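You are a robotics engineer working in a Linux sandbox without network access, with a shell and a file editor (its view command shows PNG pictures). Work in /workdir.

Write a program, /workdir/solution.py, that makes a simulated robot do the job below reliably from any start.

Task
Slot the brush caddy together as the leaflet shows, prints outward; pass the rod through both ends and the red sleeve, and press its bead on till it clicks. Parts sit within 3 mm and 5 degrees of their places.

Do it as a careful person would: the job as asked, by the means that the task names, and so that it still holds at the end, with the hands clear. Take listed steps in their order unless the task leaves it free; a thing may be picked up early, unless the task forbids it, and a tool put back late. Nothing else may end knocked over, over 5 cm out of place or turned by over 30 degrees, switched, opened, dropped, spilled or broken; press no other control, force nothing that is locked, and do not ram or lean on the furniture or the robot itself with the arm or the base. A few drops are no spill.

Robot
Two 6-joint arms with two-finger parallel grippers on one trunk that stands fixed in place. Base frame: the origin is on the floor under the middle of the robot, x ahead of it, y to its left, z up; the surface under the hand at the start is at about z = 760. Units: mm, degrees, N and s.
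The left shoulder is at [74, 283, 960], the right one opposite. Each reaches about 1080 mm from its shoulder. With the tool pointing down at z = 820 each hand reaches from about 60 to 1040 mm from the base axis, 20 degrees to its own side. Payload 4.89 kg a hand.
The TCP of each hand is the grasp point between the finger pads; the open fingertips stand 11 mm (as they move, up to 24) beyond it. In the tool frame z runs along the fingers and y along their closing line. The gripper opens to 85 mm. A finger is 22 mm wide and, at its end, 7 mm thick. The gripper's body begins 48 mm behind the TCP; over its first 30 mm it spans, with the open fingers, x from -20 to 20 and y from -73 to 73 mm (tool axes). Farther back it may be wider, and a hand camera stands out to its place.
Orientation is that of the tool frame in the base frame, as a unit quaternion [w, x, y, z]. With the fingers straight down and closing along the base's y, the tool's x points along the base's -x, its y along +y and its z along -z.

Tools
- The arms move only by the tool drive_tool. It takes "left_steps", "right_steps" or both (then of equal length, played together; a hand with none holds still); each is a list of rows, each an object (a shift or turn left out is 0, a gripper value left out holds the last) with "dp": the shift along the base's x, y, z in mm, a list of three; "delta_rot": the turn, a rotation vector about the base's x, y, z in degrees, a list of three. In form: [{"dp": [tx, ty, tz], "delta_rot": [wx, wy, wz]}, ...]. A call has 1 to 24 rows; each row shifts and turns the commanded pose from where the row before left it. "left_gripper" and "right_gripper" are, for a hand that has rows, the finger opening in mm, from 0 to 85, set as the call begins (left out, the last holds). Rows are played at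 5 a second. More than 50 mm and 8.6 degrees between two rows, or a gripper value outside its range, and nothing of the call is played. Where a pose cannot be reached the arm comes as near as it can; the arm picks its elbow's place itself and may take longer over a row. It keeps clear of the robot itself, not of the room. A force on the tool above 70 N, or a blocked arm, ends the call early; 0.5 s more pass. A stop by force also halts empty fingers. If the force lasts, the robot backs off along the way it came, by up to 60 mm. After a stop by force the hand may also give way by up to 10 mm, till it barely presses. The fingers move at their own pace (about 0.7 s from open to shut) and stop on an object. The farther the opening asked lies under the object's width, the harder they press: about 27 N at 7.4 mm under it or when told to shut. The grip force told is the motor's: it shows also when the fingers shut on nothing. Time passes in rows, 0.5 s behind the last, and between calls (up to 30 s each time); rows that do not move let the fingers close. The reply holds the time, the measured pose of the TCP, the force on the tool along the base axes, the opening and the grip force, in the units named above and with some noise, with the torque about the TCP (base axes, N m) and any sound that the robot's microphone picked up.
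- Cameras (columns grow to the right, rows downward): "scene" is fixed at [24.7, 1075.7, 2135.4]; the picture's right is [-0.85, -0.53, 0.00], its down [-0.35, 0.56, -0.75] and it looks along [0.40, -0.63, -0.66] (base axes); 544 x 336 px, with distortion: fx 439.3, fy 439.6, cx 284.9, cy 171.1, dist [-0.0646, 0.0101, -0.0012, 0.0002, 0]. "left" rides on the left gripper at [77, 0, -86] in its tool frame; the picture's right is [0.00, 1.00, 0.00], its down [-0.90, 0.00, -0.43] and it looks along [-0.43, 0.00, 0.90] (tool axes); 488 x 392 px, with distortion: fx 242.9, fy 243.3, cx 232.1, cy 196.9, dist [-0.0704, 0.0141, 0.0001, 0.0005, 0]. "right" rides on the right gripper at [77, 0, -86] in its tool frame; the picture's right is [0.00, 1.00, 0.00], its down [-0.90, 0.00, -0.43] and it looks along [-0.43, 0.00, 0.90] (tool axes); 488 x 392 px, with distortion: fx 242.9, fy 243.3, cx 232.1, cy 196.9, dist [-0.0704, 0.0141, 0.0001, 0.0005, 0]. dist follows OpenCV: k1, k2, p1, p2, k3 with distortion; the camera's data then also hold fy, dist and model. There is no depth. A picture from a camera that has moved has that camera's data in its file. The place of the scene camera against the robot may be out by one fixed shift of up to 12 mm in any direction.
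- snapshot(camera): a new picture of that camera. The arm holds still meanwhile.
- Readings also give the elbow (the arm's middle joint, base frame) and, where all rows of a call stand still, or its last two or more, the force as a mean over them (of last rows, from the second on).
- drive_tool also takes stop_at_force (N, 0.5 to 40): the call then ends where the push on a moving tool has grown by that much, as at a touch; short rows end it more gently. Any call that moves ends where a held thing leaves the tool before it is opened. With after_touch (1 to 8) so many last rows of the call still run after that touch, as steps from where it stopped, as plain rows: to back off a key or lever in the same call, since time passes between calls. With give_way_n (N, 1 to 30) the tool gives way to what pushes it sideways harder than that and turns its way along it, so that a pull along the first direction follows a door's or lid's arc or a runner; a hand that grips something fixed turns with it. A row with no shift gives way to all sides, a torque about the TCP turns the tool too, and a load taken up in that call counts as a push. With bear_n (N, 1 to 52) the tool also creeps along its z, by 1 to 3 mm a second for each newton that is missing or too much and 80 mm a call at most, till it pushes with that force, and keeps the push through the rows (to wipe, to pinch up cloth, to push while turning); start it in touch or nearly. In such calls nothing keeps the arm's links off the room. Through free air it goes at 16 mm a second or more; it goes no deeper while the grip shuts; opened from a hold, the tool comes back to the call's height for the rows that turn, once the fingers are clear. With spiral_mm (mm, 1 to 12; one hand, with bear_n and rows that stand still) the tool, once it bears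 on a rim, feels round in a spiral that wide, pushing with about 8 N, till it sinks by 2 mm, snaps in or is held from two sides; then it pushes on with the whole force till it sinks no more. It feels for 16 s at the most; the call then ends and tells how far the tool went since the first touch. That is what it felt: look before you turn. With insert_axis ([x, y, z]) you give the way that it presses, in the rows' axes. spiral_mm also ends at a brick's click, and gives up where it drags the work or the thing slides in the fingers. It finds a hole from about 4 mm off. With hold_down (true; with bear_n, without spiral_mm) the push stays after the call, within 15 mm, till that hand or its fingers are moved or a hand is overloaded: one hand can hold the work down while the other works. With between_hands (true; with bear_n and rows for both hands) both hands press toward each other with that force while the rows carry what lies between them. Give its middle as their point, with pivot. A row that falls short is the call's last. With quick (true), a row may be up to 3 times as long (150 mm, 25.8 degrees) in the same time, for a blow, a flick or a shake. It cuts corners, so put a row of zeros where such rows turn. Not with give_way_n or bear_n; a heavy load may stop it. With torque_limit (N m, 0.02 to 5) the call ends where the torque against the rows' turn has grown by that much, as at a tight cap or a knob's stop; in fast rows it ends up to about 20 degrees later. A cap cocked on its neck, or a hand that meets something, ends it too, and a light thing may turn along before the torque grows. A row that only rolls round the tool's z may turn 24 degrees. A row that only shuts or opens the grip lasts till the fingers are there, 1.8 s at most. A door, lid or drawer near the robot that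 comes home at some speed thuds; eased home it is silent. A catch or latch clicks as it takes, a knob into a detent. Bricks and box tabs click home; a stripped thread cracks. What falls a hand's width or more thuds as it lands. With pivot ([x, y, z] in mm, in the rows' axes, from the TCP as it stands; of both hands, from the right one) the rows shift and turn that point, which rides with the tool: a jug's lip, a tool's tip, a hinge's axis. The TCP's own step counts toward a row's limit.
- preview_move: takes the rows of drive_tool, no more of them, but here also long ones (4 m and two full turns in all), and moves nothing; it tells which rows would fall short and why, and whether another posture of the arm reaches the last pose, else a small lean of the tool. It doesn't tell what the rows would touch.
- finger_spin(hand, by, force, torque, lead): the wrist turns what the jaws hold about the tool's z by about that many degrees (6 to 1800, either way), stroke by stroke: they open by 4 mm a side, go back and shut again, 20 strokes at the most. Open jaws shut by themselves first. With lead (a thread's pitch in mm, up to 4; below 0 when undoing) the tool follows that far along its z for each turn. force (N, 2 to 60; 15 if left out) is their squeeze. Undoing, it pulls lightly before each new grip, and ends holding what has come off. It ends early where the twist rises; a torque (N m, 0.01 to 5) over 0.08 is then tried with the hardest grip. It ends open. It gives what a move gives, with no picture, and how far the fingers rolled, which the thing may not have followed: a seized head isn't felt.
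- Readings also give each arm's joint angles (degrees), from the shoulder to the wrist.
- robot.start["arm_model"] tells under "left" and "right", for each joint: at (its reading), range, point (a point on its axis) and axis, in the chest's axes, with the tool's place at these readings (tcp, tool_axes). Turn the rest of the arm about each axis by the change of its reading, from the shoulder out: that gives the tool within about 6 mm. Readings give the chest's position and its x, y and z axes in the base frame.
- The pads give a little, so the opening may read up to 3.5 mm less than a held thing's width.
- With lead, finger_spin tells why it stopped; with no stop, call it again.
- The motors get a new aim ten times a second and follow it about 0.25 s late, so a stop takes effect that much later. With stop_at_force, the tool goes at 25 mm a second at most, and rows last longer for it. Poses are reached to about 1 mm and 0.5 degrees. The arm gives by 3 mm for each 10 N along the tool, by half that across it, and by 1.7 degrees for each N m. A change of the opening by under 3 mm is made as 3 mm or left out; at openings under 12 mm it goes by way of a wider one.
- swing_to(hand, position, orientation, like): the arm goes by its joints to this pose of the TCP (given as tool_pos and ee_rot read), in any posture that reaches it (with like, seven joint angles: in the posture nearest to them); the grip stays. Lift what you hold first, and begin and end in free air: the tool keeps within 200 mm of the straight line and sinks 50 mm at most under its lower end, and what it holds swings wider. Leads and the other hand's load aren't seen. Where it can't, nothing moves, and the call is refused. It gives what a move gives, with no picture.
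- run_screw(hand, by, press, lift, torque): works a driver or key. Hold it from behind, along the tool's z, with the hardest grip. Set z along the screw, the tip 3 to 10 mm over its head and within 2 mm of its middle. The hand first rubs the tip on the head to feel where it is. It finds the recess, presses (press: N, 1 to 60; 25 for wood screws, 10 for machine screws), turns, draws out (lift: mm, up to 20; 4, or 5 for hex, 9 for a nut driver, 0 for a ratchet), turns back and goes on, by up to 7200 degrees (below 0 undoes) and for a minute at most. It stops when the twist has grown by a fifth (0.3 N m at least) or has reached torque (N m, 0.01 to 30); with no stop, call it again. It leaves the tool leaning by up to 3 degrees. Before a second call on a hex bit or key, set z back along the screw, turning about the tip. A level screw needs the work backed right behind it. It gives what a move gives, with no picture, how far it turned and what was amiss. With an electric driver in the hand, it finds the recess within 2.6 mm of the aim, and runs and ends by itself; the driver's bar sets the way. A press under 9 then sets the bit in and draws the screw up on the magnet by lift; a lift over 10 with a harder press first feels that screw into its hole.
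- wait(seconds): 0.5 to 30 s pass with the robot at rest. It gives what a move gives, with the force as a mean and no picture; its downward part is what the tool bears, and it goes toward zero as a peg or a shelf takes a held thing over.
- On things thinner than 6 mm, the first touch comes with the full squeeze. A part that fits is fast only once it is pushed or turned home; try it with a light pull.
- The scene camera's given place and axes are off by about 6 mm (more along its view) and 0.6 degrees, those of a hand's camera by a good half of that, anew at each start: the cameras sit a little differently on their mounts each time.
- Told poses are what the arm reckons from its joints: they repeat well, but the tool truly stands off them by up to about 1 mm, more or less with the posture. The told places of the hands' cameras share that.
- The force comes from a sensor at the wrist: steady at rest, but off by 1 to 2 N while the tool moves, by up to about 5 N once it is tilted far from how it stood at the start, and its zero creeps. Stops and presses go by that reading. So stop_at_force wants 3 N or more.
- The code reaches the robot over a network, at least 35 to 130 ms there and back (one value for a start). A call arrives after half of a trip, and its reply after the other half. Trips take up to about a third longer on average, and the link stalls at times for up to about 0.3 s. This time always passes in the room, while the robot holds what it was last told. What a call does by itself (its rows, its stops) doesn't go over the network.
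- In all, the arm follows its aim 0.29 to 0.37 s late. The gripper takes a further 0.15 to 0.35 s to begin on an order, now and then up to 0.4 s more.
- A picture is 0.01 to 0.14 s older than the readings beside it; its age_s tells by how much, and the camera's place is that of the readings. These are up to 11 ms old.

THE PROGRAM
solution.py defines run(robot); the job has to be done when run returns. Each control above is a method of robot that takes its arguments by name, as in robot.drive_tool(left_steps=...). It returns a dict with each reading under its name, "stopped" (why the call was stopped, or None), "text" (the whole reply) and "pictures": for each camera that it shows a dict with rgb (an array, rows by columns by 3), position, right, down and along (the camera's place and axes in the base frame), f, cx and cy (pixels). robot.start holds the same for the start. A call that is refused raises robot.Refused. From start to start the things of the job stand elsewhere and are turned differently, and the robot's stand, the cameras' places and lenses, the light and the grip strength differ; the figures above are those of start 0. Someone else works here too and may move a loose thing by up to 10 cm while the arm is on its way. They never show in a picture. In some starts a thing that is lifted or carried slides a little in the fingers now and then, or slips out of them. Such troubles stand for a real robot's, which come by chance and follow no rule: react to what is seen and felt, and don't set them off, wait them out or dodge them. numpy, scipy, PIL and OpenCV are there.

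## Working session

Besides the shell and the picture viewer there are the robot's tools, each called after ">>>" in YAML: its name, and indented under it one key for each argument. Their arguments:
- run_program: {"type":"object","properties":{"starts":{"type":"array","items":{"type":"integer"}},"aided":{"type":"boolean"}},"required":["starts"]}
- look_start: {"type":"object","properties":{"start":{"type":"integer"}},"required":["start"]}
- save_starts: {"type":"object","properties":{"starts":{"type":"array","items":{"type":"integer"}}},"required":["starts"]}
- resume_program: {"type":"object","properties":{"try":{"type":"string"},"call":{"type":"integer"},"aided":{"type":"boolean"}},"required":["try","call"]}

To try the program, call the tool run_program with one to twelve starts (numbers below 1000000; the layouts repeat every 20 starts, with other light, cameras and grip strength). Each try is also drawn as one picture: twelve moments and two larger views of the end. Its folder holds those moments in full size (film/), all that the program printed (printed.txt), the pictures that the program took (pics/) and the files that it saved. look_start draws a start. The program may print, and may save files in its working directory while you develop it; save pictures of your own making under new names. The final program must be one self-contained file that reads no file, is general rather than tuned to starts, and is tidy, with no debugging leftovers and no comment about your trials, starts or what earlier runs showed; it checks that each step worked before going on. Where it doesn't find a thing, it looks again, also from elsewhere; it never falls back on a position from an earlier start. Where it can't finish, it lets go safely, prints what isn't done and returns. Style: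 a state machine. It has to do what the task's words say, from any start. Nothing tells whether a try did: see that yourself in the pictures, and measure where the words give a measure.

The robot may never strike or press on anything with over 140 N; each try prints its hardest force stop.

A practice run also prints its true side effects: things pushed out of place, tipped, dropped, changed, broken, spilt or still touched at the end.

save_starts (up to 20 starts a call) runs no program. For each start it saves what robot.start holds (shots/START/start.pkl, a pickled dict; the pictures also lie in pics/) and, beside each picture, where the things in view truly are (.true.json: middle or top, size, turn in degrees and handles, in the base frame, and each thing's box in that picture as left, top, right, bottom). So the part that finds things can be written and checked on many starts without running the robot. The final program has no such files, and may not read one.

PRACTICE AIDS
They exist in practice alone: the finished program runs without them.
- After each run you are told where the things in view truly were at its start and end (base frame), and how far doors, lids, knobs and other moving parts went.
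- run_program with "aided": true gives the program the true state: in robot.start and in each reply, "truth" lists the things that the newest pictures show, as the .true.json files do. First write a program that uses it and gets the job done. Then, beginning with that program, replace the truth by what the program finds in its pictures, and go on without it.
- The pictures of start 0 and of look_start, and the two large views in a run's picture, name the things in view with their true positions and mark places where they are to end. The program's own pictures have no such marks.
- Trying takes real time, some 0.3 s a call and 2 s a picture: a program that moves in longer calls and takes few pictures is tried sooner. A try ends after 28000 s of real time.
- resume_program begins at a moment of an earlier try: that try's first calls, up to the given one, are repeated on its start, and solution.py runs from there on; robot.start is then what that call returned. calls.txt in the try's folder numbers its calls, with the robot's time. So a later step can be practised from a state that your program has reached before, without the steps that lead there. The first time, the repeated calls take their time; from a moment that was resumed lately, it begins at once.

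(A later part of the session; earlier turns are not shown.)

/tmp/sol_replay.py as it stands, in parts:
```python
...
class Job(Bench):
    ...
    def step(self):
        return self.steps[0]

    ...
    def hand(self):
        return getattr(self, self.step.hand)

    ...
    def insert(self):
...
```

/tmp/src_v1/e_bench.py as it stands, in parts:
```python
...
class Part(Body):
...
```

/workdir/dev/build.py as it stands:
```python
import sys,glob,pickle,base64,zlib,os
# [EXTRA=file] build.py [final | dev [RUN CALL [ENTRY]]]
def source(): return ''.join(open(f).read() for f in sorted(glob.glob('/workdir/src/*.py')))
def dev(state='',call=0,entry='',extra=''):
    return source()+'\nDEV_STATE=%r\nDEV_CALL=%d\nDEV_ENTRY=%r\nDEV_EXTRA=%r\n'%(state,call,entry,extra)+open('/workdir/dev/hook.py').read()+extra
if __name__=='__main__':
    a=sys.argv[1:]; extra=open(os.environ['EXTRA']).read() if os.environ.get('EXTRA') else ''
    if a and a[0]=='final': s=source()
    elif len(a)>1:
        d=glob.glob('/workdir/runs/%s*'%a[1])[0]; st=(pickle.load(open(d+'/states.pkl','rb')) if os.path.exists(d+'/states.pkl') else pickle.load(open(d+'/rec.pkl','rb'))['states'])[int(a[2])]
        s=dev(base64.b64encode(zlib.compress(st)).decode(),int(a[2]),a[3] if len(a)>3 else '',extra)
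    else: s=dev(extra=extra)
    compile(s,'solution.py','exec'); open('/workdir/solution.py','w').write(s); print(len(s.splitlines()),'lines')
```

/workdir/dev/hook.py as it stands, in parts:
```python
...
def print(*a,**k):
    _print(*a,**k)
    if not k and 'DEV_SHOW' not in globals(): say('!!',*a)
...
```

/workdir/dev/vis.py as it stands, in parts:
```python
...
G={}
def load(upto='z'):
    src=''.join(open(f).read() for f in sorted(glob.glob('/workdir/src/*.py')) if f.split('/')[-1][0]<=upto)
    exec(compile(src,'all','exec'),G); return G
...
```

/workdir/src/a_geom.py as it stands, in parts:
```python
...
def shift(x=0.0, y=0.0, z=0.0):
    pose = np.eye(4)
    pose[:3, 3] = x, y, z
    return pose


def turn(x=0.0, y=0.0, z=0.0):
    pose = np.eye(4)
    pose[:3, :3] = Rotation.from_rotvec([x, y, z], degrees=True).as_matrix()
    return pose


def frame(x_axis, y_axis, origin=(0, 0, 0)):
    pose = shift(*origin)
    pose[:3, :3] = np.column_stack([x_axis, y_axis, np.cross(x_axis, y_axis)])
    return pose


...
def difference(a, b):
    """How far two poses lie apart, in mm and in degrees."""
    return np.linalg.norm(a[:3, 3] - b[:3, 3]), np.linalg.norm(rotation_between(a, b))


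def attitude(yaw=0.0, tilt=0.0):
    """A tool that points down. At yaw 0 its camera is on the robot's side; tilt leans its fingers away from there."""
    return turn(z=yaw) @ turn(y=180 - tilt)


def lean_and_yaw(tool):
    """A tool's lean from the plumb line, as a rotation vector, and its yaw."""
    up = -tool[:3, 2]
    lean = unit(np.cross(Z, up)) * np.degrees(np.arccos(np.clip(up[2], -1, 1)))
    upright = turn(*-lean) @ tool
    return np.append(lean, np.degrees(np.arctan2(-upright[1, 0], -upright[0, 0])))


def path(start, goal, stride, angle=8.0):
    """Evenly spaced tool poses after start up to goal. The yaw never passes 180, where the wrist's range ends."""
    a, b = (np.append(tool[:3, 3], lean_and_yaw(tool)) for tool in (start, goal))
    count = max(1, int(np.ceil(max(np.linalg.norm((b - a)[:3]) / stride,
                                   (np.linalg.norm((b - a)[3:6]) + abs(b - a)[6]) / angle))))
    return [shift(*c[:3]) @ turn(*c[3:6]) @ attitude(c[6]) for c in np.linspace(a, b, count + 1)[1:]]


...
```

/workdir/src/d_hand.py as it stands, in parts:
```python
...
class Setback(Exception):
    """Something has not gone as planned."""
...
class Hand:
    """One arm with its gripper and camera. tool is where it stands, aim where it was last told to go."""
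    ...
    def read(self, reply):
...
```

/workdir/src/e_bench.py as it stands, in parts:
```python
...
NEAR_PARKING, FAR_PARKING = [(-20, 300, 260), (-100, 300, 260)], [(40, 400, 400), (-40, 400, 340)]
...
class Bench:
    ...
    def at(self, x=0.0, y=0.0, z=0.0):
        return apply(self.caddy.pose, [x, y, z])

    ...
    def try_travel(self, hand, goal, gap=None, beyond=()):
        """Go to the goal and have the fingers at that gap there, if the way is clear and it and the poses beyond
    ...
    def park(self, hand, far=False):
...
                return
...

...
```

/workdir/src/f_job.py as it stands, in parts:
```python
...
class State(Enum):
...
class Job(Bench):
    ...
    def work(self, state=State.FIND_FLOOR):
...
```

>>> run_program:
  starts: [0,17]

```text
start 0: the program ran to its end; ended at 9 s after 7 calls; force stops 0; side effects: none; picture: runs/015_start0/film.png
truly, at the start (base frame, mm): berry end panel middle [700.0, 225.0, 878.0], turned -90.0 degrees; berry end panel middle [640.0, 225.0, 878.0], turned -90.0 degrees; long divider middle [625.0, -240.0, 833.0], turned -90.0 degrees; flower side panel middle [725.0, -240.0, 832.0], turned -90.0 degrees; flower side panel middle [675.0, -240.0, 832.0], turned -90.0 degrees; short divider middle [690.0, 360.0, 828.0], turned -90.0 degrees; short divider middle [635.0, 360.0, 828.0], turned -90.0 degrees; short divider middle [580.0, 360.0, 828.0], turned -90.0 degrees; handle sleeve middle [572.0, -240.0, 825.0], turned 5.0 degrees; handle rod middle [519.0, -236.0, 827.0], turned 180.0 degrees; handle bead middle [565.0, 222.0, 825.0], turned 91.0 degrees; mixing cup middle [882.0, 358.0, 795.0], turned -90.0 degrees; paint cup middle [870.0, 450.0, 790.0], turned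 -90.0 degrees; caddy floor middle [620.0, 20.0, 806.0], turned -90.0 degrees; caddy work board middle [620.0, 20.0, 793.0], turned -90.0 degrees; wax tin middle [900.0, 245.0, 770.0], turned -90.0 degrees
truly, at the end (base frame, mm): berry end panel middle [700.0, 225.0, 878.0], turned -90.0 degrees; berry end panel middle [640.0, 225.0, 878.0], turned -90.0 degrees; long divider middle [625.0, -240.0, 833.0], turned -90.0 degrees; flower side panel middle [725.0, -240.0, 832.0], turned -90.0 degrees; flower side panel middle [675.0, -240.0, 832.0], turned -90.0 degrees; short divider middle [690.0, 360.0, 828.0], turned -90.0 degrees; short divider middle [635.0, 360.0, 828.0], turned -90.0 degrees; short divider middle [580.0, 360.0, 828.0], turned -90.0 degrees; handle sleeve middle [572.0, -240.0, 825.0], turned 5.0 degrees; handle rod middle [519.0, -236.0, 827.0], turned 180.0 degrees; handle bead middle [565.0, 222.0, 825.0], turned 91.0 degrees; caddy floor middle [620.0, 20.0, 806.0], turned -90.0 degrees; caddy work board middle [620.0, 20.0, 793.0], turned -90.0 degrees; drying box door middle [951.0, -226.0, 887.0], turned to 0.0 degrees (shut 0.0, open 110.0)
truly, parts that move: drying box door turns from 0 (shut) to 110 (open) degrees: 0 at the start, 0 to 0 on the way, 0 at the end
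Traceback (most recent call last):
  File "solution.py", line 1828, in run
    job.work(state)
    ~~~~~~~~^^^^^^^
  File "solution.py", line 1344, in work
    state = getattr(self, state.name.lower())()
  File "solution.py", line 1817, in g
    return f(self)
  File "solution.py", line 1398, in calibrate
    views = {hand: self.survey(hand, 0) for hand in (self.right, self.left)}
                   ~~~~~~~~~~~^^^^^^^^^
  File "solution.py", line 1378, in survey
    self.make_room(hand, target)
    ~~~~~~~~~~~~~~^^^^^^^^^^^^^^
  File "solution.py", line 1373, in make_room
    self.park(hand.partner, far=hand.side * (target - self.at())[1] < -100)
    ~~~~~~~~~^^^^^^^^^^^^^^^^^^^^^^^^^^^^^^^^^^^^^^^^^^^^^^^^^^^^^^^^^^^^^^
  File "solution.py", line 1143, in park
    for x, y, z in FAR_PARKING * far + NEAR_PARKING:
                   ~~~~~~~~~~~~^~~~~
TypeError: can't multiply sequence by non-int of type 'numpy.bool'

END #7 t=9 cpu=1

start 17: the program ran to its end; ended at 5 s after 3 calls; force stops 0; side effects: none; picture: runs/015_start17/film.png
truly, at the start (base frame, mm): berry end panel middle [700.0, 75.0, 878.0], turned -90.0 degrees; berry end panel middle [640.0, 75.0, 878.0], turned -90.0 degrees; long divider middle [625.0, -390.0, 833.0], turned -90.0 degrees; flower side panel middle [725.0, -390.0, 832.0], turned -90.0 degrees; flower side panel middle [675.0, -390.0, 832.0], turned -90.0 degrees; short divider middle [690.0, 210.0, 828.0], turned -90.0 degrees; short divider middle [635.0, 210.0, 828.0], turned -90.0 degrees; short divider middle [580.0, 210.0, 828.0], turned -90.0 degrees; handle sleeve middle [572.0, -390.0, 825.0], turned 5.0 degrees; handle rod middle [519.0, -386.0, 827.0], turned -180.0 degrees; handle bead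 middle [565.0, 72.0, 825.0], turned 91.0 degrees; caddy floor middle [620.0, -130.0, 806.0], turned -90.0 degrees; caddy work board middle [620.0, -130.0, 793.0], turned -90.0 degrees
truly, at the end (base frame, mm): berry end panel middle [700.0, 75.0, 878.0], turned -90.0 degrees; berry end panel middle [640.0, 75.0, 878.0], turned -90.0 degrees; long divider middle [625.0, -390.0, 833.0], turned -90.0 degrees; flower side panel middle [725.0, -390.0, 832.0], turned -90.0 degrees; flower side panel middle [675.0, -390.0, 832.0], turned -90.0 degrees; short divider middle [690.0, 210.0, 828.0], turned -90.0 degrees; short divider middle [635.0, 210.0, 828.0], turned -90.0 degrees; short divider middle [580.0, 210.0, 828.0], turned -90.0 degrees; handle sleeve middle [572.0, -390.0, 825.0], turned 5.0 degrees; handle rod middle [519.0, -386.0, 827.0], turned -180.0 degrees; handle bead middle [565.0, 72.0, 825.0], turned 91.0 degrees; caddy floor middle [620.0, -130.0, 806.0], turned -90.0 degrees; caddy work board middle [620.0, -130.0, 793.0], turned -90.0 degrees
Traceback (most recent call last):
  File "solution.py", line 1828, in run
    job.work(state)
    ~~~~~~~~^^^^^^^
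  File "solution.py", line 1344, in work
    state = getattr(self, state.name.lower())()
  File "solution.py", line 1817, in g
    return f(self)
  File "solution.py", line 1398, in calibrate
    views = {hand: self.survey(hand, 0) for hand in (self.right, self.left)}
                   ~~~~~~~~~~~^^^^^^^^^
  File "solution.py", line 1378, in survey
    self.make_room(hand, target)
    ~~~~~~~~~~~~~~^^^^^^^^^^^^^^
  File "solution.py", line 1373, in make_room
    self.park(hand.partner, far=hand.side * (target - self.at())[1] < -100)
    ~~~~~~~~~^^^^^^^^^^^^^^^^^^^^^^^^^^^^^^^^^^^^^^^^^^^^^^^^^^^^^^^^^^^^^^
  File "solution.py", line 1143, in park
    for x, y, z in FAR_PARKING * far + NEAR_PARKING:
                   ~~~~~~~~~~~~^~~~~
TypeError: can't multiply sequence by non-int of type 'numpy.bool'

END #3 t=5 cpu=1
```

```bash
cd /workdir; python - <<'E'
def sub(f,*pairs):
    s=open(f).read()
    for a,b in pairs:
        assert s.count(a)==1,(f,a,s.count(a))
        s=s.replace(a,b)
    open(f,'w').write(s)
sub('/workdir/src/e_bench.py',('in FAR_PARKING * far + NEAR_PARKING:','in FAR_PARKING + NEAR_PARKING if far else NEAR_PARKING:'))
E
cat > dev/mock.py <<'E'
# kinematic mock: mock.py FX FY [python statements]
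import sys,pickle,time; sys.path.insert(0,'/workdir/dev')
import vis; G=vis.load('z'); globals().update(G)
np.set_printoptions(precision=0,suppress=True,linewidth=200)
S=pickle.load(open('/workdir/shots/0/start.pkl','rb')); c=np.array([float(sys.argv[1]),float(sys.argv[2]),812]); P=frame(-Y,Z)
world=[Part(k,shift(c[0]+p[0],c[1]+p[1],p[2])@P) for k,p in [('end',(20,205,811)),('end',(80,205,811)),('long',(5,-260,811)),('side',(55,-260,800)),('side',(105,-260,800)),('short',(-40,340,800)),('short',(15,340,800)),('short',(70,340,800))]]
world+=[Part('sleeve',shift(c[0]-48,c[1]-260,825)@turn(x=-90)),Part('rod',shift(c[0]-100.5,c[1]-349,826)@turn(x=-90)),Part('bead',shift(c[0]-55,c[1]+202,825)@turn(x=90))]
class R:
    class Refused(Exception): pass
    start=S; n=0; width=0; both=0
    def __init__(s): s.T={h:shift(*S[h+'_tool_pos'])@attitude() for h in('left','right')}; s.gap=dict(left=85,right=85)
    def drive_tool(s,**k):
        s.n+=1; r=dict(stopped=None,text='')
        for h in s.T:
            assert len(k.get(h+'_steps',[]))<=24
            for row in k.get(h+'_steps',[]):
                assert np.linalg.norm(row['dp'])<=50 and np.linalg.norm(row['delta_rot'])<=8.6,row
                p=s.T[h][:3,3]; s.T[h]=shift(*p+row['dp'])@turn(*row['delta_rot'])@shift(*-p)@s.T[h]
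            if h+'_gripper' in k: assert 0<=k[h+'_gripper']<=85; s.gap[h]=k[h+'_gripper'] or s.width
            q=Rotation.from_matrix(s.T[h][:3,:3]).as_quat()
            r.update({h+'_tool_pos':s.T[h][:3,3].tolist(),h+'_ee_rot':[q[3],*q[:3]],h+'_finger_gap':s.gap[h],h+'_wrist_force':[0,0,0]})
        if 'left_steps' in k and 'right_steps' in k: s.both+=1; r['text']='snap'*(s.both>3)
        return r
    def preview_move(s,**k): return {}
robot=R()
class V:
    def __init__(s,h): s.tool=h.tool
Hand.look=lambda h:V(h); G['floor_pose']=lambda v:shift(*c); G['floor_tint']=lambda *a:0; G['support']=lambda *a:(.9,100)
Bench.measure=lambda *a:[]; Bench.locate=lambda *a:.9
class F:
    def __init__(s,*a): pass
    def find(s,kind,l):
        p=next((p for p in world if p.kind==kind),None); p and world.remove(p); return p
G['Finder']=F
tg=Bench.try_grip
def try_grip(s,hand,part,grasp,width):
    robot.width=width; r=tg(s,hand,part,grasp,width); robot.width=0
    if r: print('     grip',hand.name,width,lean_and_yaw(hand.aim),hand.position-c)
    return r
Bench.try_grip=try_grip
tl=Bench.try_look
def try_look(s,hand,*a):
    r=tl(s,hand,*a)
    if not r: print('     no view',hand.name,a)
    return r
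Bench.try_look=try_look
def wrap(n):
    f=getattr(Job,n)
    def g(s):
        t=time.process_time();r=f(s)
        if n!='choose' and VERB: print('%-14s %-20s calls %d cpu %.1f'%(n,s.step.name,robot.n,time.process_time()-t))
        return r
    setattr(Job,n,g)
VERB=1
for s in State:
    if s is not State.END: wrap(s.name.lower())
for a in sys.argv[3:]: exec(a)
job=Job(robot); job.work()
E
OMP_NUM_THREADS=1 python dev/mock.py 520 -30
```

```text
find_floor     left end             calls 2 cpu 0.0
calibrate      left end             calls 16 cpu 0.5
search         left end             calls 35 cpu 0.6
     grip left 6.0 [ 0. -0.  0. 90.] [ 20. 205. 131.]
pick           left end             calls 43 cpu 0.2
     no view right (array([520.,  55., 843.]), 60, 30, 230)
line_up_plate  left end             calls 48 cpu 0.3
insert_plate   left end             calls 51 cpu 0.0
check_plate    left end             calls 52 cpu 0.1
     grip left 6.0 [ -0.   0.   0. -90.] [ 80. 205. 131.]
pick           right end            calls 60 cpu 0.3
     no view right (array([ 520., -115.,  843.]), 60, 30, 230)
line_up_plate  right end            calls 66 cpu 1.6
insert_plate   right end            calls 69 cpu 0.0
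check_plate    right end            calls 70 cpu 0.1
     grip right 6.0 [-5.  0.  0. 90.] [   5. -258.   56.]
pick           long divider         calls 78 cpu 0.3
line_up_plate  long divider         calls 85 cpu 1.6
insert_plate   long divider         calls 88 cpu 0.0
check_plate    long divider         calls 89 cpu 0.0
     grip right 6.0 [-0.  0.  0. 90.] [  55. -260.   48.]
pick           near side            calls 97 cpu 1.0
line_up_plate  near side            calls 102 cpu 1.8
insert_plate   near side            calls 106 cpu 0.0
check_plate    near side            calls 107 cpu 0.0
     grip right 6.0 [ -0.  -0.   0. -90.] [ 105. -260.   48.]
pick           far side             calls 116 cpu 1.3
line_up_plate  far side             calls 122 cpu 2.0
insert_plate   far side             calls 126 cpu 0.0
check_plate    far side             calls 127 cpu 0.0
     grip left 6.0 [-38.  -0.   0. -90.] [-40. 369.  51.]
pick           left short divider   calls 135 cpu 0.7
     no view right (array([520.,  12., 897.]), 60, 30, 230)
     no view right (array([520.,  12., 897.]), 40, 30, 230)
     no view right (array([520.,  12., 897.]), 60, 30, 280)
     no view right (array([520.,  12., 897.]), 40, 30, 280)
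line_up_plate  left short divider   calls 141 cpu 1.7
insert_plate   left short divider   calls 145 cpu 0.0
     no view right (array([520.,  12., 897.]), 60, 30, 230)
     no view right (array([520.,  12., 897.]), 40, 30, 230)
check_plate    left short divider   calls 146 cpu 0.1
     grip left 6.0 [  0.   0.  -0. -90.] [ 15. 362.  46.]
pick           middle short divider calls 154 cpu 1.1
line_up_plate  middle short divider calls 159 cpu 1.9
insert_plate   middle short divider calls 163 cpu 0.0
     no view right (array([520., -30., 897.]), 60, 30, 230)
     no view right (array([520., -30., 897.]), 40, 30, 230)
check_plate    middle short divider calls 164 cpu 0.1
     grip left 6.0 [-38.  -0.   0. -90.] [ 70. 369.  51.]
pick           right short divider  calls 172 cpu 1.3
     no view right (array([520., -72., 897.]), 60, 30, 230)
     no view right (array([520., -72., 897.]), 40, 30, 230)
     no view right (array([520., -72., 897.]), 60, 30, 280)
     no view right (array([520., -72., 897.]), 40, 30, 280)
line_up_plate  right short divider  calls 177 cpu 2.1
insert_plate   right short divider  calls 181 cpu 0.0
     no view right (array([520., -72., 897.]), 60, 30, 230)
     no view right (array([520., -72., 897.]), 40, 30, 230)
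check_plate    right short divider  calls 182 cpu 0.1
     grip left 22 [-25.   0.   0. -90.] [ -48. -225.   23.]
pick           sleeve               calls 191 cpu 1.2
Setback in HOLD_SLEEVE (sleeve): the left hand has no clear way
Setback in HOLD_SLEEVE (sleeve): the left hand has no clear way
Setback in HOLD_SLEEVE (sleeve): the left hand has no clear way
Setback in HOLD_SLEEVE (sleeve): the left hand has no clear way
Setback in HOLD_SLEEVE (sleeve): the left hand has no clear way
Setback in HOLD_SLEEVE (sleeve): the left hand has no clear way
leave          sleeve               calls 199 cpu 4.9
Not done: sleeve, rod, bead
```

```bash
cd /workdir; cat > dev/ed.py <<'E'
def sub(f,*pairs):
    f='/workdir/src/'+{'a':'a_geom','b':'b_vision','c':'c_find','d':'d_hand','e':'e_bench','f':'f_job'}[f]+'.py'
    s=open(f).read()
    for a,b in pairs:
        assert s.count(a)==1,(f,a,s.count(a))
        s=s.replace(a,b)
    open(f,'w').write(s)
E
PYTHONPATH=dev python - <<'E'
from ed import sub
sub('e',('''        for x, y, z in FAR_PARKING + NEAR_PARKING if far else NEAR_PARKING:
            goal = shift(*self.at(x, hand.side * y, z)) @ attitude()
            if difference(hand.aim, goal)[0] < 20 or self.try_travel(hand, goal):
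                return
        raise Setback(f"the {hand.name} hand cannot get out of the way")
''','''        places = FAR_PARKING if far else NEAR_PARKING + FAR_PARKING
        goals = [shift(*self.at(x, hand.side * y, z)) @ attitude() for x, y, z in places]
        parked = any(difference(hand.aim, goal)[0] < 20 for goal in goals)
        if not parked and not any(self.try_travel(hand, goal) for goal in goals):
            raise Setback(f"the {hand.name} hand cannot get out of the way")
'''),('[(40, 400, 400), (-40, 400, 340)]','[(40, 400, 400), (-40, 400, 340), (-120, 380, 300)]'))
sub('f',('''            self.park(hand.partner, far=hand.side * (target - self.at())[1] < -100)''',
'''            self.park(hand.partner, far=any(hand.side * (p - self.at())[1] < -100 for p in (target, hand.position)))'''))
E
sed -i 's/print(.     no view.,hand.name,a)/print("     no view",hand.name,a[1:],"%.0f"%s.clearance(hand,[hand.eye_pose(*a)],85))/' dev/mock.py; OMP_NUM_THREADS=1 python dev/mock.py 520 -30 | grep -v "^insert\|^pick\|grip"
```

```text
find_floor     left end             calls 2 cpu 0.0
calibrate      left end             calls 16 cpu 0.6
search         left end             calls 36 cpu 0.7
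     no view right (60, 30, 230) 12
line_up_plate  left end             calls 49 cpu 0.3
check_plate    left end             calls 53 cpu 0.1
     no view right (60, 30, 230) 12
line_up_plate  right end            calls 67 cpu 1.7
check_plate    right end            calls 71 cpu 0.1
line_up_plate  long divider         calls 86 cpu 1.6
check_plate    long divider         calls 90 cpu 0.0
line_up_plate  near side            calls 103 cpu 1.9
check_plate    near side            calls 108 cpu 0.0
line_up_plate  far side             calls 123 cpu 2.2
check_plate    far side             calls 128 cpu 0.0
     no view right (60, 30, 230) -11
     no view right (40, 30, 230) -22
     no view right (60, 30, 280) 19
     no view right (40, 30, 280) -3
line_up_plate  left short divider   calls 142 cpu 1.8
     no view right (60, 30, 230) -14
     no view right (40, 30, 230) -22
check_plate    left short divider   calls 147 cpu 0.1
line_up_plate  middle short divider calls 160 cpu 1.9
     no view right (60, 30, 230) 18
     no view right (40, 30, 230) -9
check_plate    middle short divider calls 165 cpu 0.1
     no view right (60, 30, 230) -11
     no view right (40, 30, 230) -22
     no view right (60, 30, 280) 19
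     no view right (40, 30, 280) -3
line_up_plate  right short divider  calls 178 cpu 2.2
     no view right (60, 30, 230) -14
     no view right (40, 30, 230) -22
check_plate    right short divider  calls 183 cpu 0.1
hold_sleeve    sleeve               calls 198 cpu 1.7
thread_rod     rod                  calls 212 cpu 0.1
push_rod       rod                  calls 222 cpu 0.5
check_rod      rod                  calls 226 cpu 0.3
     no view right (10, 45, 200) 14
     no view right (20, 35, 220) 15
offer_bead     bead                 calls 242 cpu 0.8
press_bead     bead                 calls 249 cpu 0.0
centre_handle  bead                 calls 252 cpu 0.0
     no view right (10, 40, 250) 0
     no view right (10, 40, 300) 16
inspect        bead                 calls 258 cpu 0.8
leave          bead                 calls 260 cpu 0.2
The caddy is together.
```

```bash
cd /workdir; python dev/build.py dev
```

```text
1832 lines
```

>>> run_program:
  starts: [0,17]

```text
start 0: the program ran to its end; ended at 802 s after 495 calls; force stops 0; side effects: none; picture: runs/016_start0/film.png
truly, at the start (base frame, mm): berry end panel middle [700.0, 225.0, 878.0], turned -90.0 degrees; berry end panel middle [640.0, 225.0, 878.0], turned -90.0 degrees; long divider middle [625.0, -240.0, 833.0], turned -90.0 degrees; flower side panel middle [725.0, -240.0, 832.0], turned -90.0 degrees; flower side panel middle [675.0, -240.0, 832.0], turned -90.0 degrees; short divider middle [690.0, 360.0, 828.0], turned -90.0 degrees; short divider middle [635.0, 360.0, 828.0], turned -90.0 degrees; short divider middle [580.0, 360.0, 828.0], turned -90.0 degrees; handle sleeve middle [572.0, -240.0, 825.0], turned 5.0 degrees; handle rod middle [519.0,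 -236.0, 827.0], turned 180.0 degrees; handle bead middle [565.0, 222.0, 825.0], turned 91.0 degrees; mixing cup middle [882.0, 358.0, 795.0], turned -90.0 degrees; paint cup middle [870.0, 450.0, 790.0], turned -90.0 degrees; caddy floor middle [620.0, 20.0, 806.0], turned -90.0 degrees; caddy work board middle [620.0, 20.0, 793.0], turned -90.0 degrees; wax tin middle [900.0, 245.0, 770.0], turned -90.0 degrees
truly, at the end (base frame, mm): berry end panel middle [619.0, -65.0, 879.0], turned 0.0 degrees; berry end panel middle [620.0, 105.0, 879.0], turned -180.0 degrees; long divider middle [620.0, 20.0, 834.0], turned -90.0 degrees; flower side panel middle [665.0, 21.0, 844.0], turned 90.0 degrees; flower side panel middle [575.0, 21.0, 844.0], turned -90.0 degrees; short divider middle [619.0, -22.0, 840.0], turned 0.0 degrees; short divider middle [619.0, 20.0, 840.0], turned 0.0 degrees; short divider middle [620.0, 62.0, 840.0], turned 0.0 degrees; handle sleeve middle [620.0, 22.0, 938.0], turned 1.0 degrees; handle rod middle [620.0, 14.0, 939.0], turned 180.0 degrees; handle bead middle [620.0, 120.0, 939.0], turned 180.0 degrees; caddy floor middle [620.0, 20.0, 806.0], turned -90.0 degrees; drying box door middle [951.0, -226.0, 887.0], turned to 0.0 degrees (shut 0.0, open 110.0); mixing cup middle [882.0, 358.0, 795.0], turned -90.0 degrees; caddy work board middle [620.0, 20.0, 793.0], turned -90.0 degrees; paint cup middle [870.0, 450.0, 790.0], turned -90.0 degrees
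truly, parts that move: drying box door turns from 0 (shut) to 110 (open) degrees: 0 at the start, 0 to 0 on the way, 0 at the end; drying box knob turns from -35 (shut) to 35 (open) degrees: -35 at the start, -35 to -35 on the way, -35 at the end
Setback in PRESS_BEAD (bead): it does not go onto the tip
The caddy is together.
END #495 t=802 cpu=127

start 17: the program ran to its end; ended at 722 s after 460 calls; force stops 0; side effects: none; picture: runs/016_start17/film.png
truly, at the start (base frame, mm): berry end panel middle [700.0, 75.0, 878.0], turned -90.0 degrees; berry end panel middle [640.0, 75.0, 878.0], turned -90.0 degrees; long divider middle [625.0, -390.0, 833.0], turned -90.0 degrees; flower side panel middle [725.0, -390.0, 832.0], turned -90.0 degrees; flower side panel middle [675.0, -390.0, 832.0], turned -90.0 degrees; short divider middle [690.0, 210.0, 828.0], turned -90.0 degrees; short divider middle [635.0, 210.0, 828.0], turned -90.0 degrees; short divider middle [580.0, 210.0, 828.0], turned -90.0 degrees; handle sleeve middle [572.0, -390.0, 825.0], turned 5.0 degrees; handle rod middle [519.0, -386.0, 827.0], turned -180.0 degrees; handle bead middle [565.0, 72.0, 825.0], turned 91.0 degrees; caddy floor middle [620.0, -130.0, 806.0], turned -90.0 degrees; caddy work board middle [620.0, -130.0, 793.0], turned -90.0 degrees
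truly, at the end (base frame, mm): berry end panel middle [620.0, -215.0, 879.0], turned 0.0 degrees; berry end panel middle [620.0, -45.0, 879.0], turned 180.0 degrees; long divider middle [620.0, -130.0, 834.0], turned -90.0 degrees; flower side panel middle [665.0, -130.0, 844.0], turned 90.0 degrees; flower side panel middle [575.0, -130.0, 844.0], turned -90.0 degrees; short divider middle [620.0, -172.0, 840.0], turned 0.0 degrees; short divider middle [620.0, -130.0, 840.0], turned 0.0 degrees; short divider middle [620.0, -88.0, 840.0], turned -1.0 degrees; handle sleeve middle [620.0, -128.0, 938.0], turned 4.0 degrees; handle rod middle [620.0, -136.0, 939.0], turned -180.0 degrees; handle bead middle [620.0, -30.0, 939.0], turned 178.0 degrees; drying box door middle [951.0, -376.0, 887.0], turned to 0.0 degrees (shut 0.0, open 110.0); caddy floor middle [620.0, -130.0, 806.0], turned -90.0 degrees; mixing cup middle [882.0, 208.0, 795.0], turned -90.0 degrees; caddy work board middle [620.0, -130.0, 793.0], turned -90.0 degrees; paint cup middle [870.0, 300.0, 790.0], turned -90.0 degrees
truly, parts that move: drying box door turns from 0 (shut) to 110 (open) degrees: 0 at the start, 0 to 0 on the way, 0 at the end; drying box knob turns from -35 (shut) to 35 (open) degrees: -35 at the start, -35 to -35 on the way, -35 at the end
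The caddy is together.
END #460 t=722 cpu=97
```

```bash
cd /workdir; cut -c1-170 runs/016_start0/log.txt | grep -v "feel.*6N left -\?0\.\|^\[insert\|^\[pick" 
```

```text
[find_floor] left end #0 t=0 cpu=1
[calibrate] left end #7 t=9 cpu=1
   M1 #43 node d[ 4.3  3.4 -2.6] r[-0.  -0.  -0.1] 
      node d[1.4 0.5 2.6] r[-0.3  0.3  0.1] 
      node d[-0.  -0.3 -5.5] r[ 0.1 -0.   0.1]  | floor 0.94/6512
[search] left end #43 t=58 cpu=3
   F end 0.64 0.64 0.64 0.29 0.64 0.00 0.34 0.00 [ 78.6 205.2  67.1] y [ 0. -0.  1.] z [-1. -0.  0.]
   F end 0.64 0.64 0.34 0.33 0.00 0.00 0.00 0.00 [ 19.1 205.1  66.8] y [ 0. -0.  1.] z [-1. -0.  0.]
   F side 0.72 0.67 [ 105.6 -259.8   19.4] y [-0.  0.  1.] z [-1.  0. -0.]
   F side 0.70 0.70 0.60 0.51 0.70 0.51 0.62 0.50 0.75 [  55.6 -260.1   19.8] y [0. 0. 1.] z [-1.  0.  0.]
   F short 0.73 0.63 [ 68.5 339.5  15.9] y [-0.  0.  1.] z [ 1. -0.  0.]
   F short 0.63 0.61 0.61 0.63 0.30 0.55 0.28 0.36 0.70 [ 13.8 339.3  16. ] y [-0.    0.01  1.  ] z [1. 0. 0.]
   F short 0.61 0.66 0.55 0.61 0.37 0.37 0.61 [-41.  339.5  16. ] y [-0.    0.01  1.  ] z [-1.   -0.01 -0.  ]
   F sleeve 0.75 [ -47.3 -260.1   12.5] y [-0.  0.  1.] z [-0. -1.  0.]
   F rod 0.79 [ -99.9 -255.6   15.4] y [ 0.03 -0.    1.  ] z [0. 1. 0.]
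   F bead 0.72 [-55.4 201.9  12.5] y [ 0.59 -0.    0.81] z [-0.03 -1.    0.02]
   F long 0.77 0.61 [   5.6 -259.9   21.1] y [0. 0. 1.] z [-1.  0.  0.]
   L #101 end d[ 0.1  0.7 -0.3] r[ 0.  -0.1  0. ] 0.94  (M2 0.95/287 | M3 0.95/292)
[line_up_plate] left end #106 t=176 cpu=60
   feel #109 left [ -0.  -0. -30.] 10N left 0.2 F[0.3 0.  0.1]
   L #113 end d[-0.5 -1.5 -0. ] r[ 0.  -0.3 -0.6] 0.77  (M4 0.84/309 0.74/745 | M5 0.83/309 0.74/753)
   L #116 end d[-0.1 -0.2  0. ] r[ 0.  -0.1 -0. ] 0.79  (M6 0.83/311 0.77/758 | M7 0.84/311 0.77/758)
   feel #118 left [ -0.  -0. -17.] 7N left 1.7 F[-1.3  0.1  4.5]
[check_plate] left end #120 t=195 cpu=61
   L #124 end d[ 0.1  0.6 -0.8] r[ 0.2 -0.4 -0.1] 0.75  (M8 0.75/279 0.75/672 | M9 0.75/279 0.75/675)
   L #130 end d[-0.1  0.9 -0.4] r[-0.  -0.6  0.1] 0.91  (M10 0.91/289 | M11 0.92/287)
[line_up_plate] right end #135 t=215 cpu=62
   feel #139 left [  -0.   -0. -135.] 10N left -0.3 F[ 0.1 -0.1 -0.1]
   L #143 end d[-0.9 -1.7  0.1] r[ 0.1 -0.   0.3] 0.81  (M12 0.80/302 0.81/756 | M13 0.80/302 0.81/755)
   L #146 end d[ 0.4 -0.3  0.1] r[-0. -0.  0.] 0.82  (M14 0.79/305 0.83/753 | M15 0.79/302 0.83/753)
   feel #148 left [ -0.  -0. -17.] 7N left 1.8 F[-1.   0.6  3.7]
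[check_plate] right end #150 t=240 cpu=65
   L #154 end d[-0.3  0.5  0.3] r[-0.1  0.1  0.2] 0.80  (M16 0.80/270 0.80/667 | M17 0.80/267 0.80/668)
   L #160 long d[-0.1  0.9  0.1] r[-0.9 -0.1 -0.7] 0.92  (M18 0.93/795 | M19 0.93/792)
[line_up_plate] long divider #165 t=260 cpu=66
   feel #169 right [  -0.   -0. -150.] 10N left -0.1 F[-0.1  0.  -0.5]
   L #174 long d[ 0.7 -0.5 -0.5] r[-0.5 -0.3  0.8] 0.80  (M20 0.86/330 0.78/584 | M21 0.86/351 0.78/584)
   L #177 long d[-0.2 -0.5 -0.2] r[-0.5  0.1 -0. ] 0.71  (M22 0.84/351 0.61/526 | M23 0.86/344 0.62/527)
   feel #179 right [ -0.  -0. -17.] 7N left 1.1 F[-0.1 -0.4  2. ]
[check_plate] long divider #181 t=288 cpu=69
   L #185 long d[-0.2  0.  -0.2] r[-0.2 -0.  -0. ] 0.79  (M24 0.90/680 0.67/573 | M25 0.90/680 0.67/573)
   L #191 side d[-0.6  0.9  0.4] r[0.2 0.  0. ] 0.98  (M26 0.98/578 | M27 0.99/577)
[line_up_plate] near side #196 t=308 cpu=71
   feel #199 right [ -0.   -0.  -87.2] 10N left -0.0 F[ 0.4  0.  -0.5]
   L #203 side d[ 0.3 -7.1  0.3] r[ 0.4 -0.1 -0.2] 0.90  (M28 0.96/372 0.54/657 | M29 0.98/377 0.87/711)
   L #206 side d[ 0.  -0.1 -0.1] r[ 0.1 -0.  -0. ] 0.89  (M30 0.97/377 0.85/712 | M31 0.97/377 0.85/712)
   feel #209 right [ -0.  -0. -71.] 7N left 1.0 F[-0.2 -0.8  2.5]
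[check_plate] near side #211 t=337 cpu=74
   L #215 side d[0.4 0.6 0.1] r[ 0.2 -0.1 -0. ] 0.90  (M32 0.96/559 0.86/599 | M33 0.96/559 0.86/599)
   L #222 side d[ 0.2  0.6 -0.6] r[-0.8 -0.1 -0.4] 0.94  (M34 0.94/929 | M35 0.94/928)
[line_up_plate] far side #227 t=361 cpu=76
   feel #231 right [ -0.   -0.  -71.2] 10N left -0.1 F[ 0.  -0.6 -0.5]
   L #235 side d[-0.1 -0.3 -0.4] r[-0.4 -0.1  0.2] 0.91  (M36 0.96/365 0.88/588 | M37 0.96/362 0.88/594)
   L #238 side d[0.1 0.  0.1] r[-0.  0.  0.] 0.90  (M38 0.97/362 0.86/652 | M39 0.97/362 0.86/653)
   feel #241 right [ -0.  -0. -71.] 7N left 0.6 F[-0.2 -0.4  2.8]
[check_plate] far side #243 t=393 cpu=80
   L #247 side d[-0.1 -0.4 -0. ] r[-0.5 -0.1  0. ] 0.94  (M40 0.96/811 0.90/404 | M41 0.96/810 0.90/404)
   L #253 short d[0.3 3.3 0.2] r[-0.1 -0.6 -1. ] 0.88  (M42 0.87/300 | M43 0.89/296)
[line_up_plate] left short divider #258 t=413 cpu=82
   feel #261 left [ -0.   -0.  -89.8] 10N left -0.0 F[ 0.6 -1.2  0.3]
   L #266 short d[-0.3 -3.3 -0.1] r[-0.  -0.2  0.6] 0.89  (M44 0.89/230 0.91/121 | M45 0.89/230 0.91/121)
   L #269 short d[-0.2  0.   0. ] r[ 0.1 -0.1  0.1] 0.86  (M46 0.85/231 0.92/116 | M47 0.85/231 0.91/116)
   feel #272 left [ -0.  -0. -61.] 7N left -0.5 F[ 0.3 -1.6  0.3]
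[check_plate] left short divider #274 t=445 cpu=85
   L #278 short d[ 0.4 -0.1 -0.2] r[ 0.1 -0.   0.1] 0.85  (M48 0.82/132 0.90/130 | M49 0.82/132 0.90/130)
   L #284 short d[-0.5  0.3  0.1] r[ 0.3 -0.1  0.1] 0.89  (M50 0.90/287 | M51 0.90/286)
[line_up_plate] middle short divider #289 t=467 cpu=87
   feel #292 left [ -0.   -0.  -86.2] 10N left 0.1 F[0.5 0.  0.6]
   L #296 short d[-0.1 -1.1 -0.1] r[ 0.  -0.2 -0.6] 0.86  (M52 0.80/140 0.92/173 | M53 0.80/137 0.92/175)
   L #299 short d[-0.   0.   0.1] r[ 0.1 -0.1  0. ] 0.86  (M54 0.78/137 0.93/211 | M55 0.78/137 0.93/214)
   feel #302 left [ -0.  -0. -71.] 7N left 0.9 F[0.1 0.2 2.5]
[check_plate] middle short divider #304 t=497 cpu=91
   L #308 short d[-0.2 -0.1 -0.5] r[0.6 0.1 0.1] 0.87  (M56 0.81/191 0.96/158 | M57 0.81/191 0.96/158)
   L #314 short d[-1.   0.9 -0.3] r[-0.1  0.  -0.2] 0.87  (M58 0.88/299 | M59 0.88/301)
[line_up_plate] right short divider #319 t=520 cpu=94
   feel #322 left [ -0.  -0. -87.] 10N left 0.1 F[ 0.1 -1.2 -0.1]
   L #326 short d[ 1.6 -0.9  0.2] r[ 0.3  0.3 -0.4] 0.86  (M60 0.89/226 0.80/69 | M61 0.89/226 0.78/67)
   L #329 short d[-0.9 -0.   0. ] r[0.  0.  0.5] 0.89  (M62 0.91/229 0.87/61 | M63 0.91/229 0.87/62)
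   feel #332 left [ -0.  -0. -61.] 7N left -0.1 F[ 1.6 -0.5  1. ]
[check_plate] right short divider #334 t=550 cpu=98
   L #338 short d[-1.9  0.3  0.2] r[ 0.3 -0.2  0.8] 0.85  (M64 0.82/126 0.98/38 | M65 0.84/125 0.96/38)
   feel #343 left [  -0.   -0. -105.] 10N left 0.0 F[-0.3  0.2  0.9]
   L #345 sleeve d[ 0.3  0.7 -0.9] r[ 0.1 -0.   0. ] 0.71  (M66 0.71/495 | M67 0.71/495)
[hold_sleeve] sleeve #350 t=578 cpu=100
   feel #353 left [-0.  -0.  -8.7] 10N left -0.1 F[-0.1  0.5  0.6]
   L #357 sleeve d[0.1 0.6 0.2] r[ 4.   0.3 -0. ] 0.81  (M68 0.49/379 0.83/242 | M69 0.75/347 0.91/248)
   feel #359 left [ -0.  -0. -36.] 4N left 0.5 F[0.2 0.2 0.6]
   L #361 sleeve d[ 0.  -0.7  0. ] r[ 0.5 -0.1 -0. ] 0.84  (M70 0.70/122 0.93/228 | M71 0.72/123 0.92/230)
   L #366 rod d[-0.5  1.2  0.5] r[-0.1 -0.   0. ] 0.82  (M72 0.83/494 | M73 0.83/494)
[thread_rod] rod #371 t=611 cpu=105
   L #375 rod d[ 0.1  0.6 -0.4] r[ 0.4  0.4 -0. ] 0.79  (M74 0.80/328 0.00/0 | M75 0.79/328 0.00/0)
   L #378 rod d[-0.   0.1  0.1] r[ 0.  0. -0.] 0.78  (M76 0.78/328 0.00/0 | M77 0.79/331 0.00/0)
   L #381 rod d[ 0.  0. -0.] r[0. 0. 0.] 0.79  (M78 0.79/329 0.00/0 | M79 0.80/328 0.00/0)
   L #384 rod d[ 0. -0. -0.] r[-0. -0.  0.] 0.77  (M80 0.78/329 0.00/0 | M81 0.78/329 0.00/0)
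   L #385 sleeve d[-0.1  0.9  0. ] r[-0.1  0.1  0. ] 0.88  (M82 0.00/0 0.91/108 | M83 0.00/0 0.90/109)
   feel #387 right [ 0.2 30.   0. ] 4N left 0.2 F[ 0.7 -0.3  0. ]
[push_rod] rod #390 t=636 cpu=109
   L #395 rod d[ 0.1  0.6 -0.4] r[ 2.1 -1.  -0. ] 0.93  (M84 0.08/22 0.93/281 | M85 0.81/11 0.95/272)
   L #395 sleeve d[ 0.2 -0.1  0. ] r[ 0.9 -0.1  0. ] 0.86  (M86 0.86/117 0.88/146 | M87 0.85/116 0.88/147)
   feel #399 right [ -0.  -0. -45.] 10N left -0.2 F[-0.4  0.1 -0.3]
   feel #401 right [ 0.5 98.8  0. ] 4N left 0.2 F[-0.1 -1.7 -0.4]
[check_rod] rod #404 t=666 cpu=111
   L #412 rod d[-1.8  0.2 -3.2] r[ 0.4 -0.9 -0. ] 0.82  (M88 0.63/46 0.76/83 | M89 0.66/44 0.93/90)
   L #412 sleeve d[ 1.1  0.9 -1. ] r[-0.1  0.2  0. ] 0.94  (M90 0.91/310 0.96/286 | M91 0.93/297 0.96/285)
   L #418 bead d[-0.2 -0.3  0.6] r[ 0.2  0.  -0. ] 0.81  (M92 0.82/113 | M93 0.83/110)
[offer_bead] bead #423 t=698 cpu=115
   L #429 bead d[-0.6 -0.8  0.5] r[-1.7  0.2 -0. ] 0.87  (M94 0.89/82 0.86/37 | M95 0.91/85 0.87/37)
   M96 #429 rod d[-0.2 -0.1  0.2] r[-0.   0.1  0. ] 0.58/35 0.89/78 | floor 0.83/889
   L #432 bead d[ 0.1 -0.1  0.1] r[ 0.9 -0.  -0. ] 0.84  (M97 0.86/85 0.91/24 | M98 0.87/82 0.89/26)
   M99 #432 rod d[ 0.  -0.2 -0.2] r[ 0.1 -0.1  0. ] 0.39/16 0.86/78 | floor 0.81/897
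   feel #438 right [ -0.  -0. -45.] 10N left -0.2 F[-0.2  0.2 -0.3]
   feel #439 right [ 0.   9.3 -0. ] 4N left -0.1 F[ 0.1 -0.4 -0.1]
[press_bead] bead #439 t=722 cpu=119
   feel #440 left [ -0. -12.   0.] 3N left 7.2 F[ 1.2  1.  -0.4]
!! Setback in PRESS_BEAD (bead): it does not go onto the tip
[offer_bead] bead #441 t=725 cpu=119
   feel #444 left [ -0.  -0. -30.] 10N left -0.1 F[ 0.2 -0.1  0.5]
   L #449 bead d[-0.   0.1 -0.2] r[ 0.2 -0.1  0. ] 0.86  (M100 0.87/82 0.88/40 | M101 0.90/85 0.88/40)
   M102 #449 rod d[ 0.   0.3 -0.3] r[ 0. -0. -0.] 0.62/40 0.82/71 | floor 0.83/893
   L #452 bead d[0.1 0.1 0.1] r[ 2.1 -0.1  0. ] 0.84  (M103 0.86/82 0.84/24 | M104 0.88/82 0.85/29)
   M105 #452 rod d[ 0.   0.  -0.1] r[ 0. -0.  0.] 0.32/27 0.85/71 | floor 0.85/899
   feel #458 right [ -0.  -0. -45.] 10N left -0.1 F[-0.2  0.  -0.2]
   feel #459 right [ 0.  7. -0.] 4N left 0.7 F[ 0.3 -0.4 -0.2]
[press_bead] bead #459 t=752 cpu=125
   feel #460 left [ -0. -12.   0.] 3N left 0.2 F[0.3 0.8 0. ]
   #472 heard: snap
[centre_handle] bead #474 t=769 cpu=125
   feel #475 left [ 0.   1.5 -0. ] 4N left 0.3 F[ 0.4 -0.5 -0.4]
[inspect] bead #477 t=773 cpu=125
   M106 #491 end d[-0.4  0.5 -0.3] r[-0.2 -0.1  0.2] 0.74/396 0.93/214 0.67/146 0.85/470
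      end d[ 0.5  0.5 -1.1] r[-1.1  0.1 -0.4] 0.86/451 0.87/241 0.71/450 0.85/133
      side d[ 0.1  0.1 -0.3] r[ 0.3 -0.2 -0.1] 0.79/74 0.94/93 0.91/143 0.93/143
      side d[-0.2  0.4  0.2] r[ 0.2 -0.  -0. ] 0.85/682 0.86/295 0.81/329 0.94/330
      short d[ 0.4 -0.   0. ] r[-0.5 -0.2 -0.2] 0.89/96 0.88/60 0.82/10 0.96/31
      short d[ 0.2 -0.2 -0. ] r[-0.4  0.2 -0.1] 0.89/90 0.94/62 0.91/66 0.96/65
      short d[ 0.6 -0.1  0. ] r[-0.2  0.1 -0.2] 0.84/86 0.93/59 0.87/33 0.97/9
      sleeve d[-0.3 -0.4  1.8] r[-0.1  0.1  0. ] 0.88/324 0.91/232 0.79/154 0.91/153
      rod d[0.4 1.7 0.8] r[-0.2  0.  -0. ] 0.85/28 0.91/43 0.00/0 0.95/89
      bead d[-0.2 -0.2  0.5] r[0.4 0.1 0. ] 0.75/63 0.00/0 0.89/88 0.00/0
      long d[-0.5 -0.3  1.1] r[-1.6  0.4  0.3] 0.86/275 0.64/67 0.63/109 0.83/108 | floor 0.88/1914
[leave] bead #491 t=794 cpu=126
!! The caddy is together.
!! END #495 t=802 cpu=127
```

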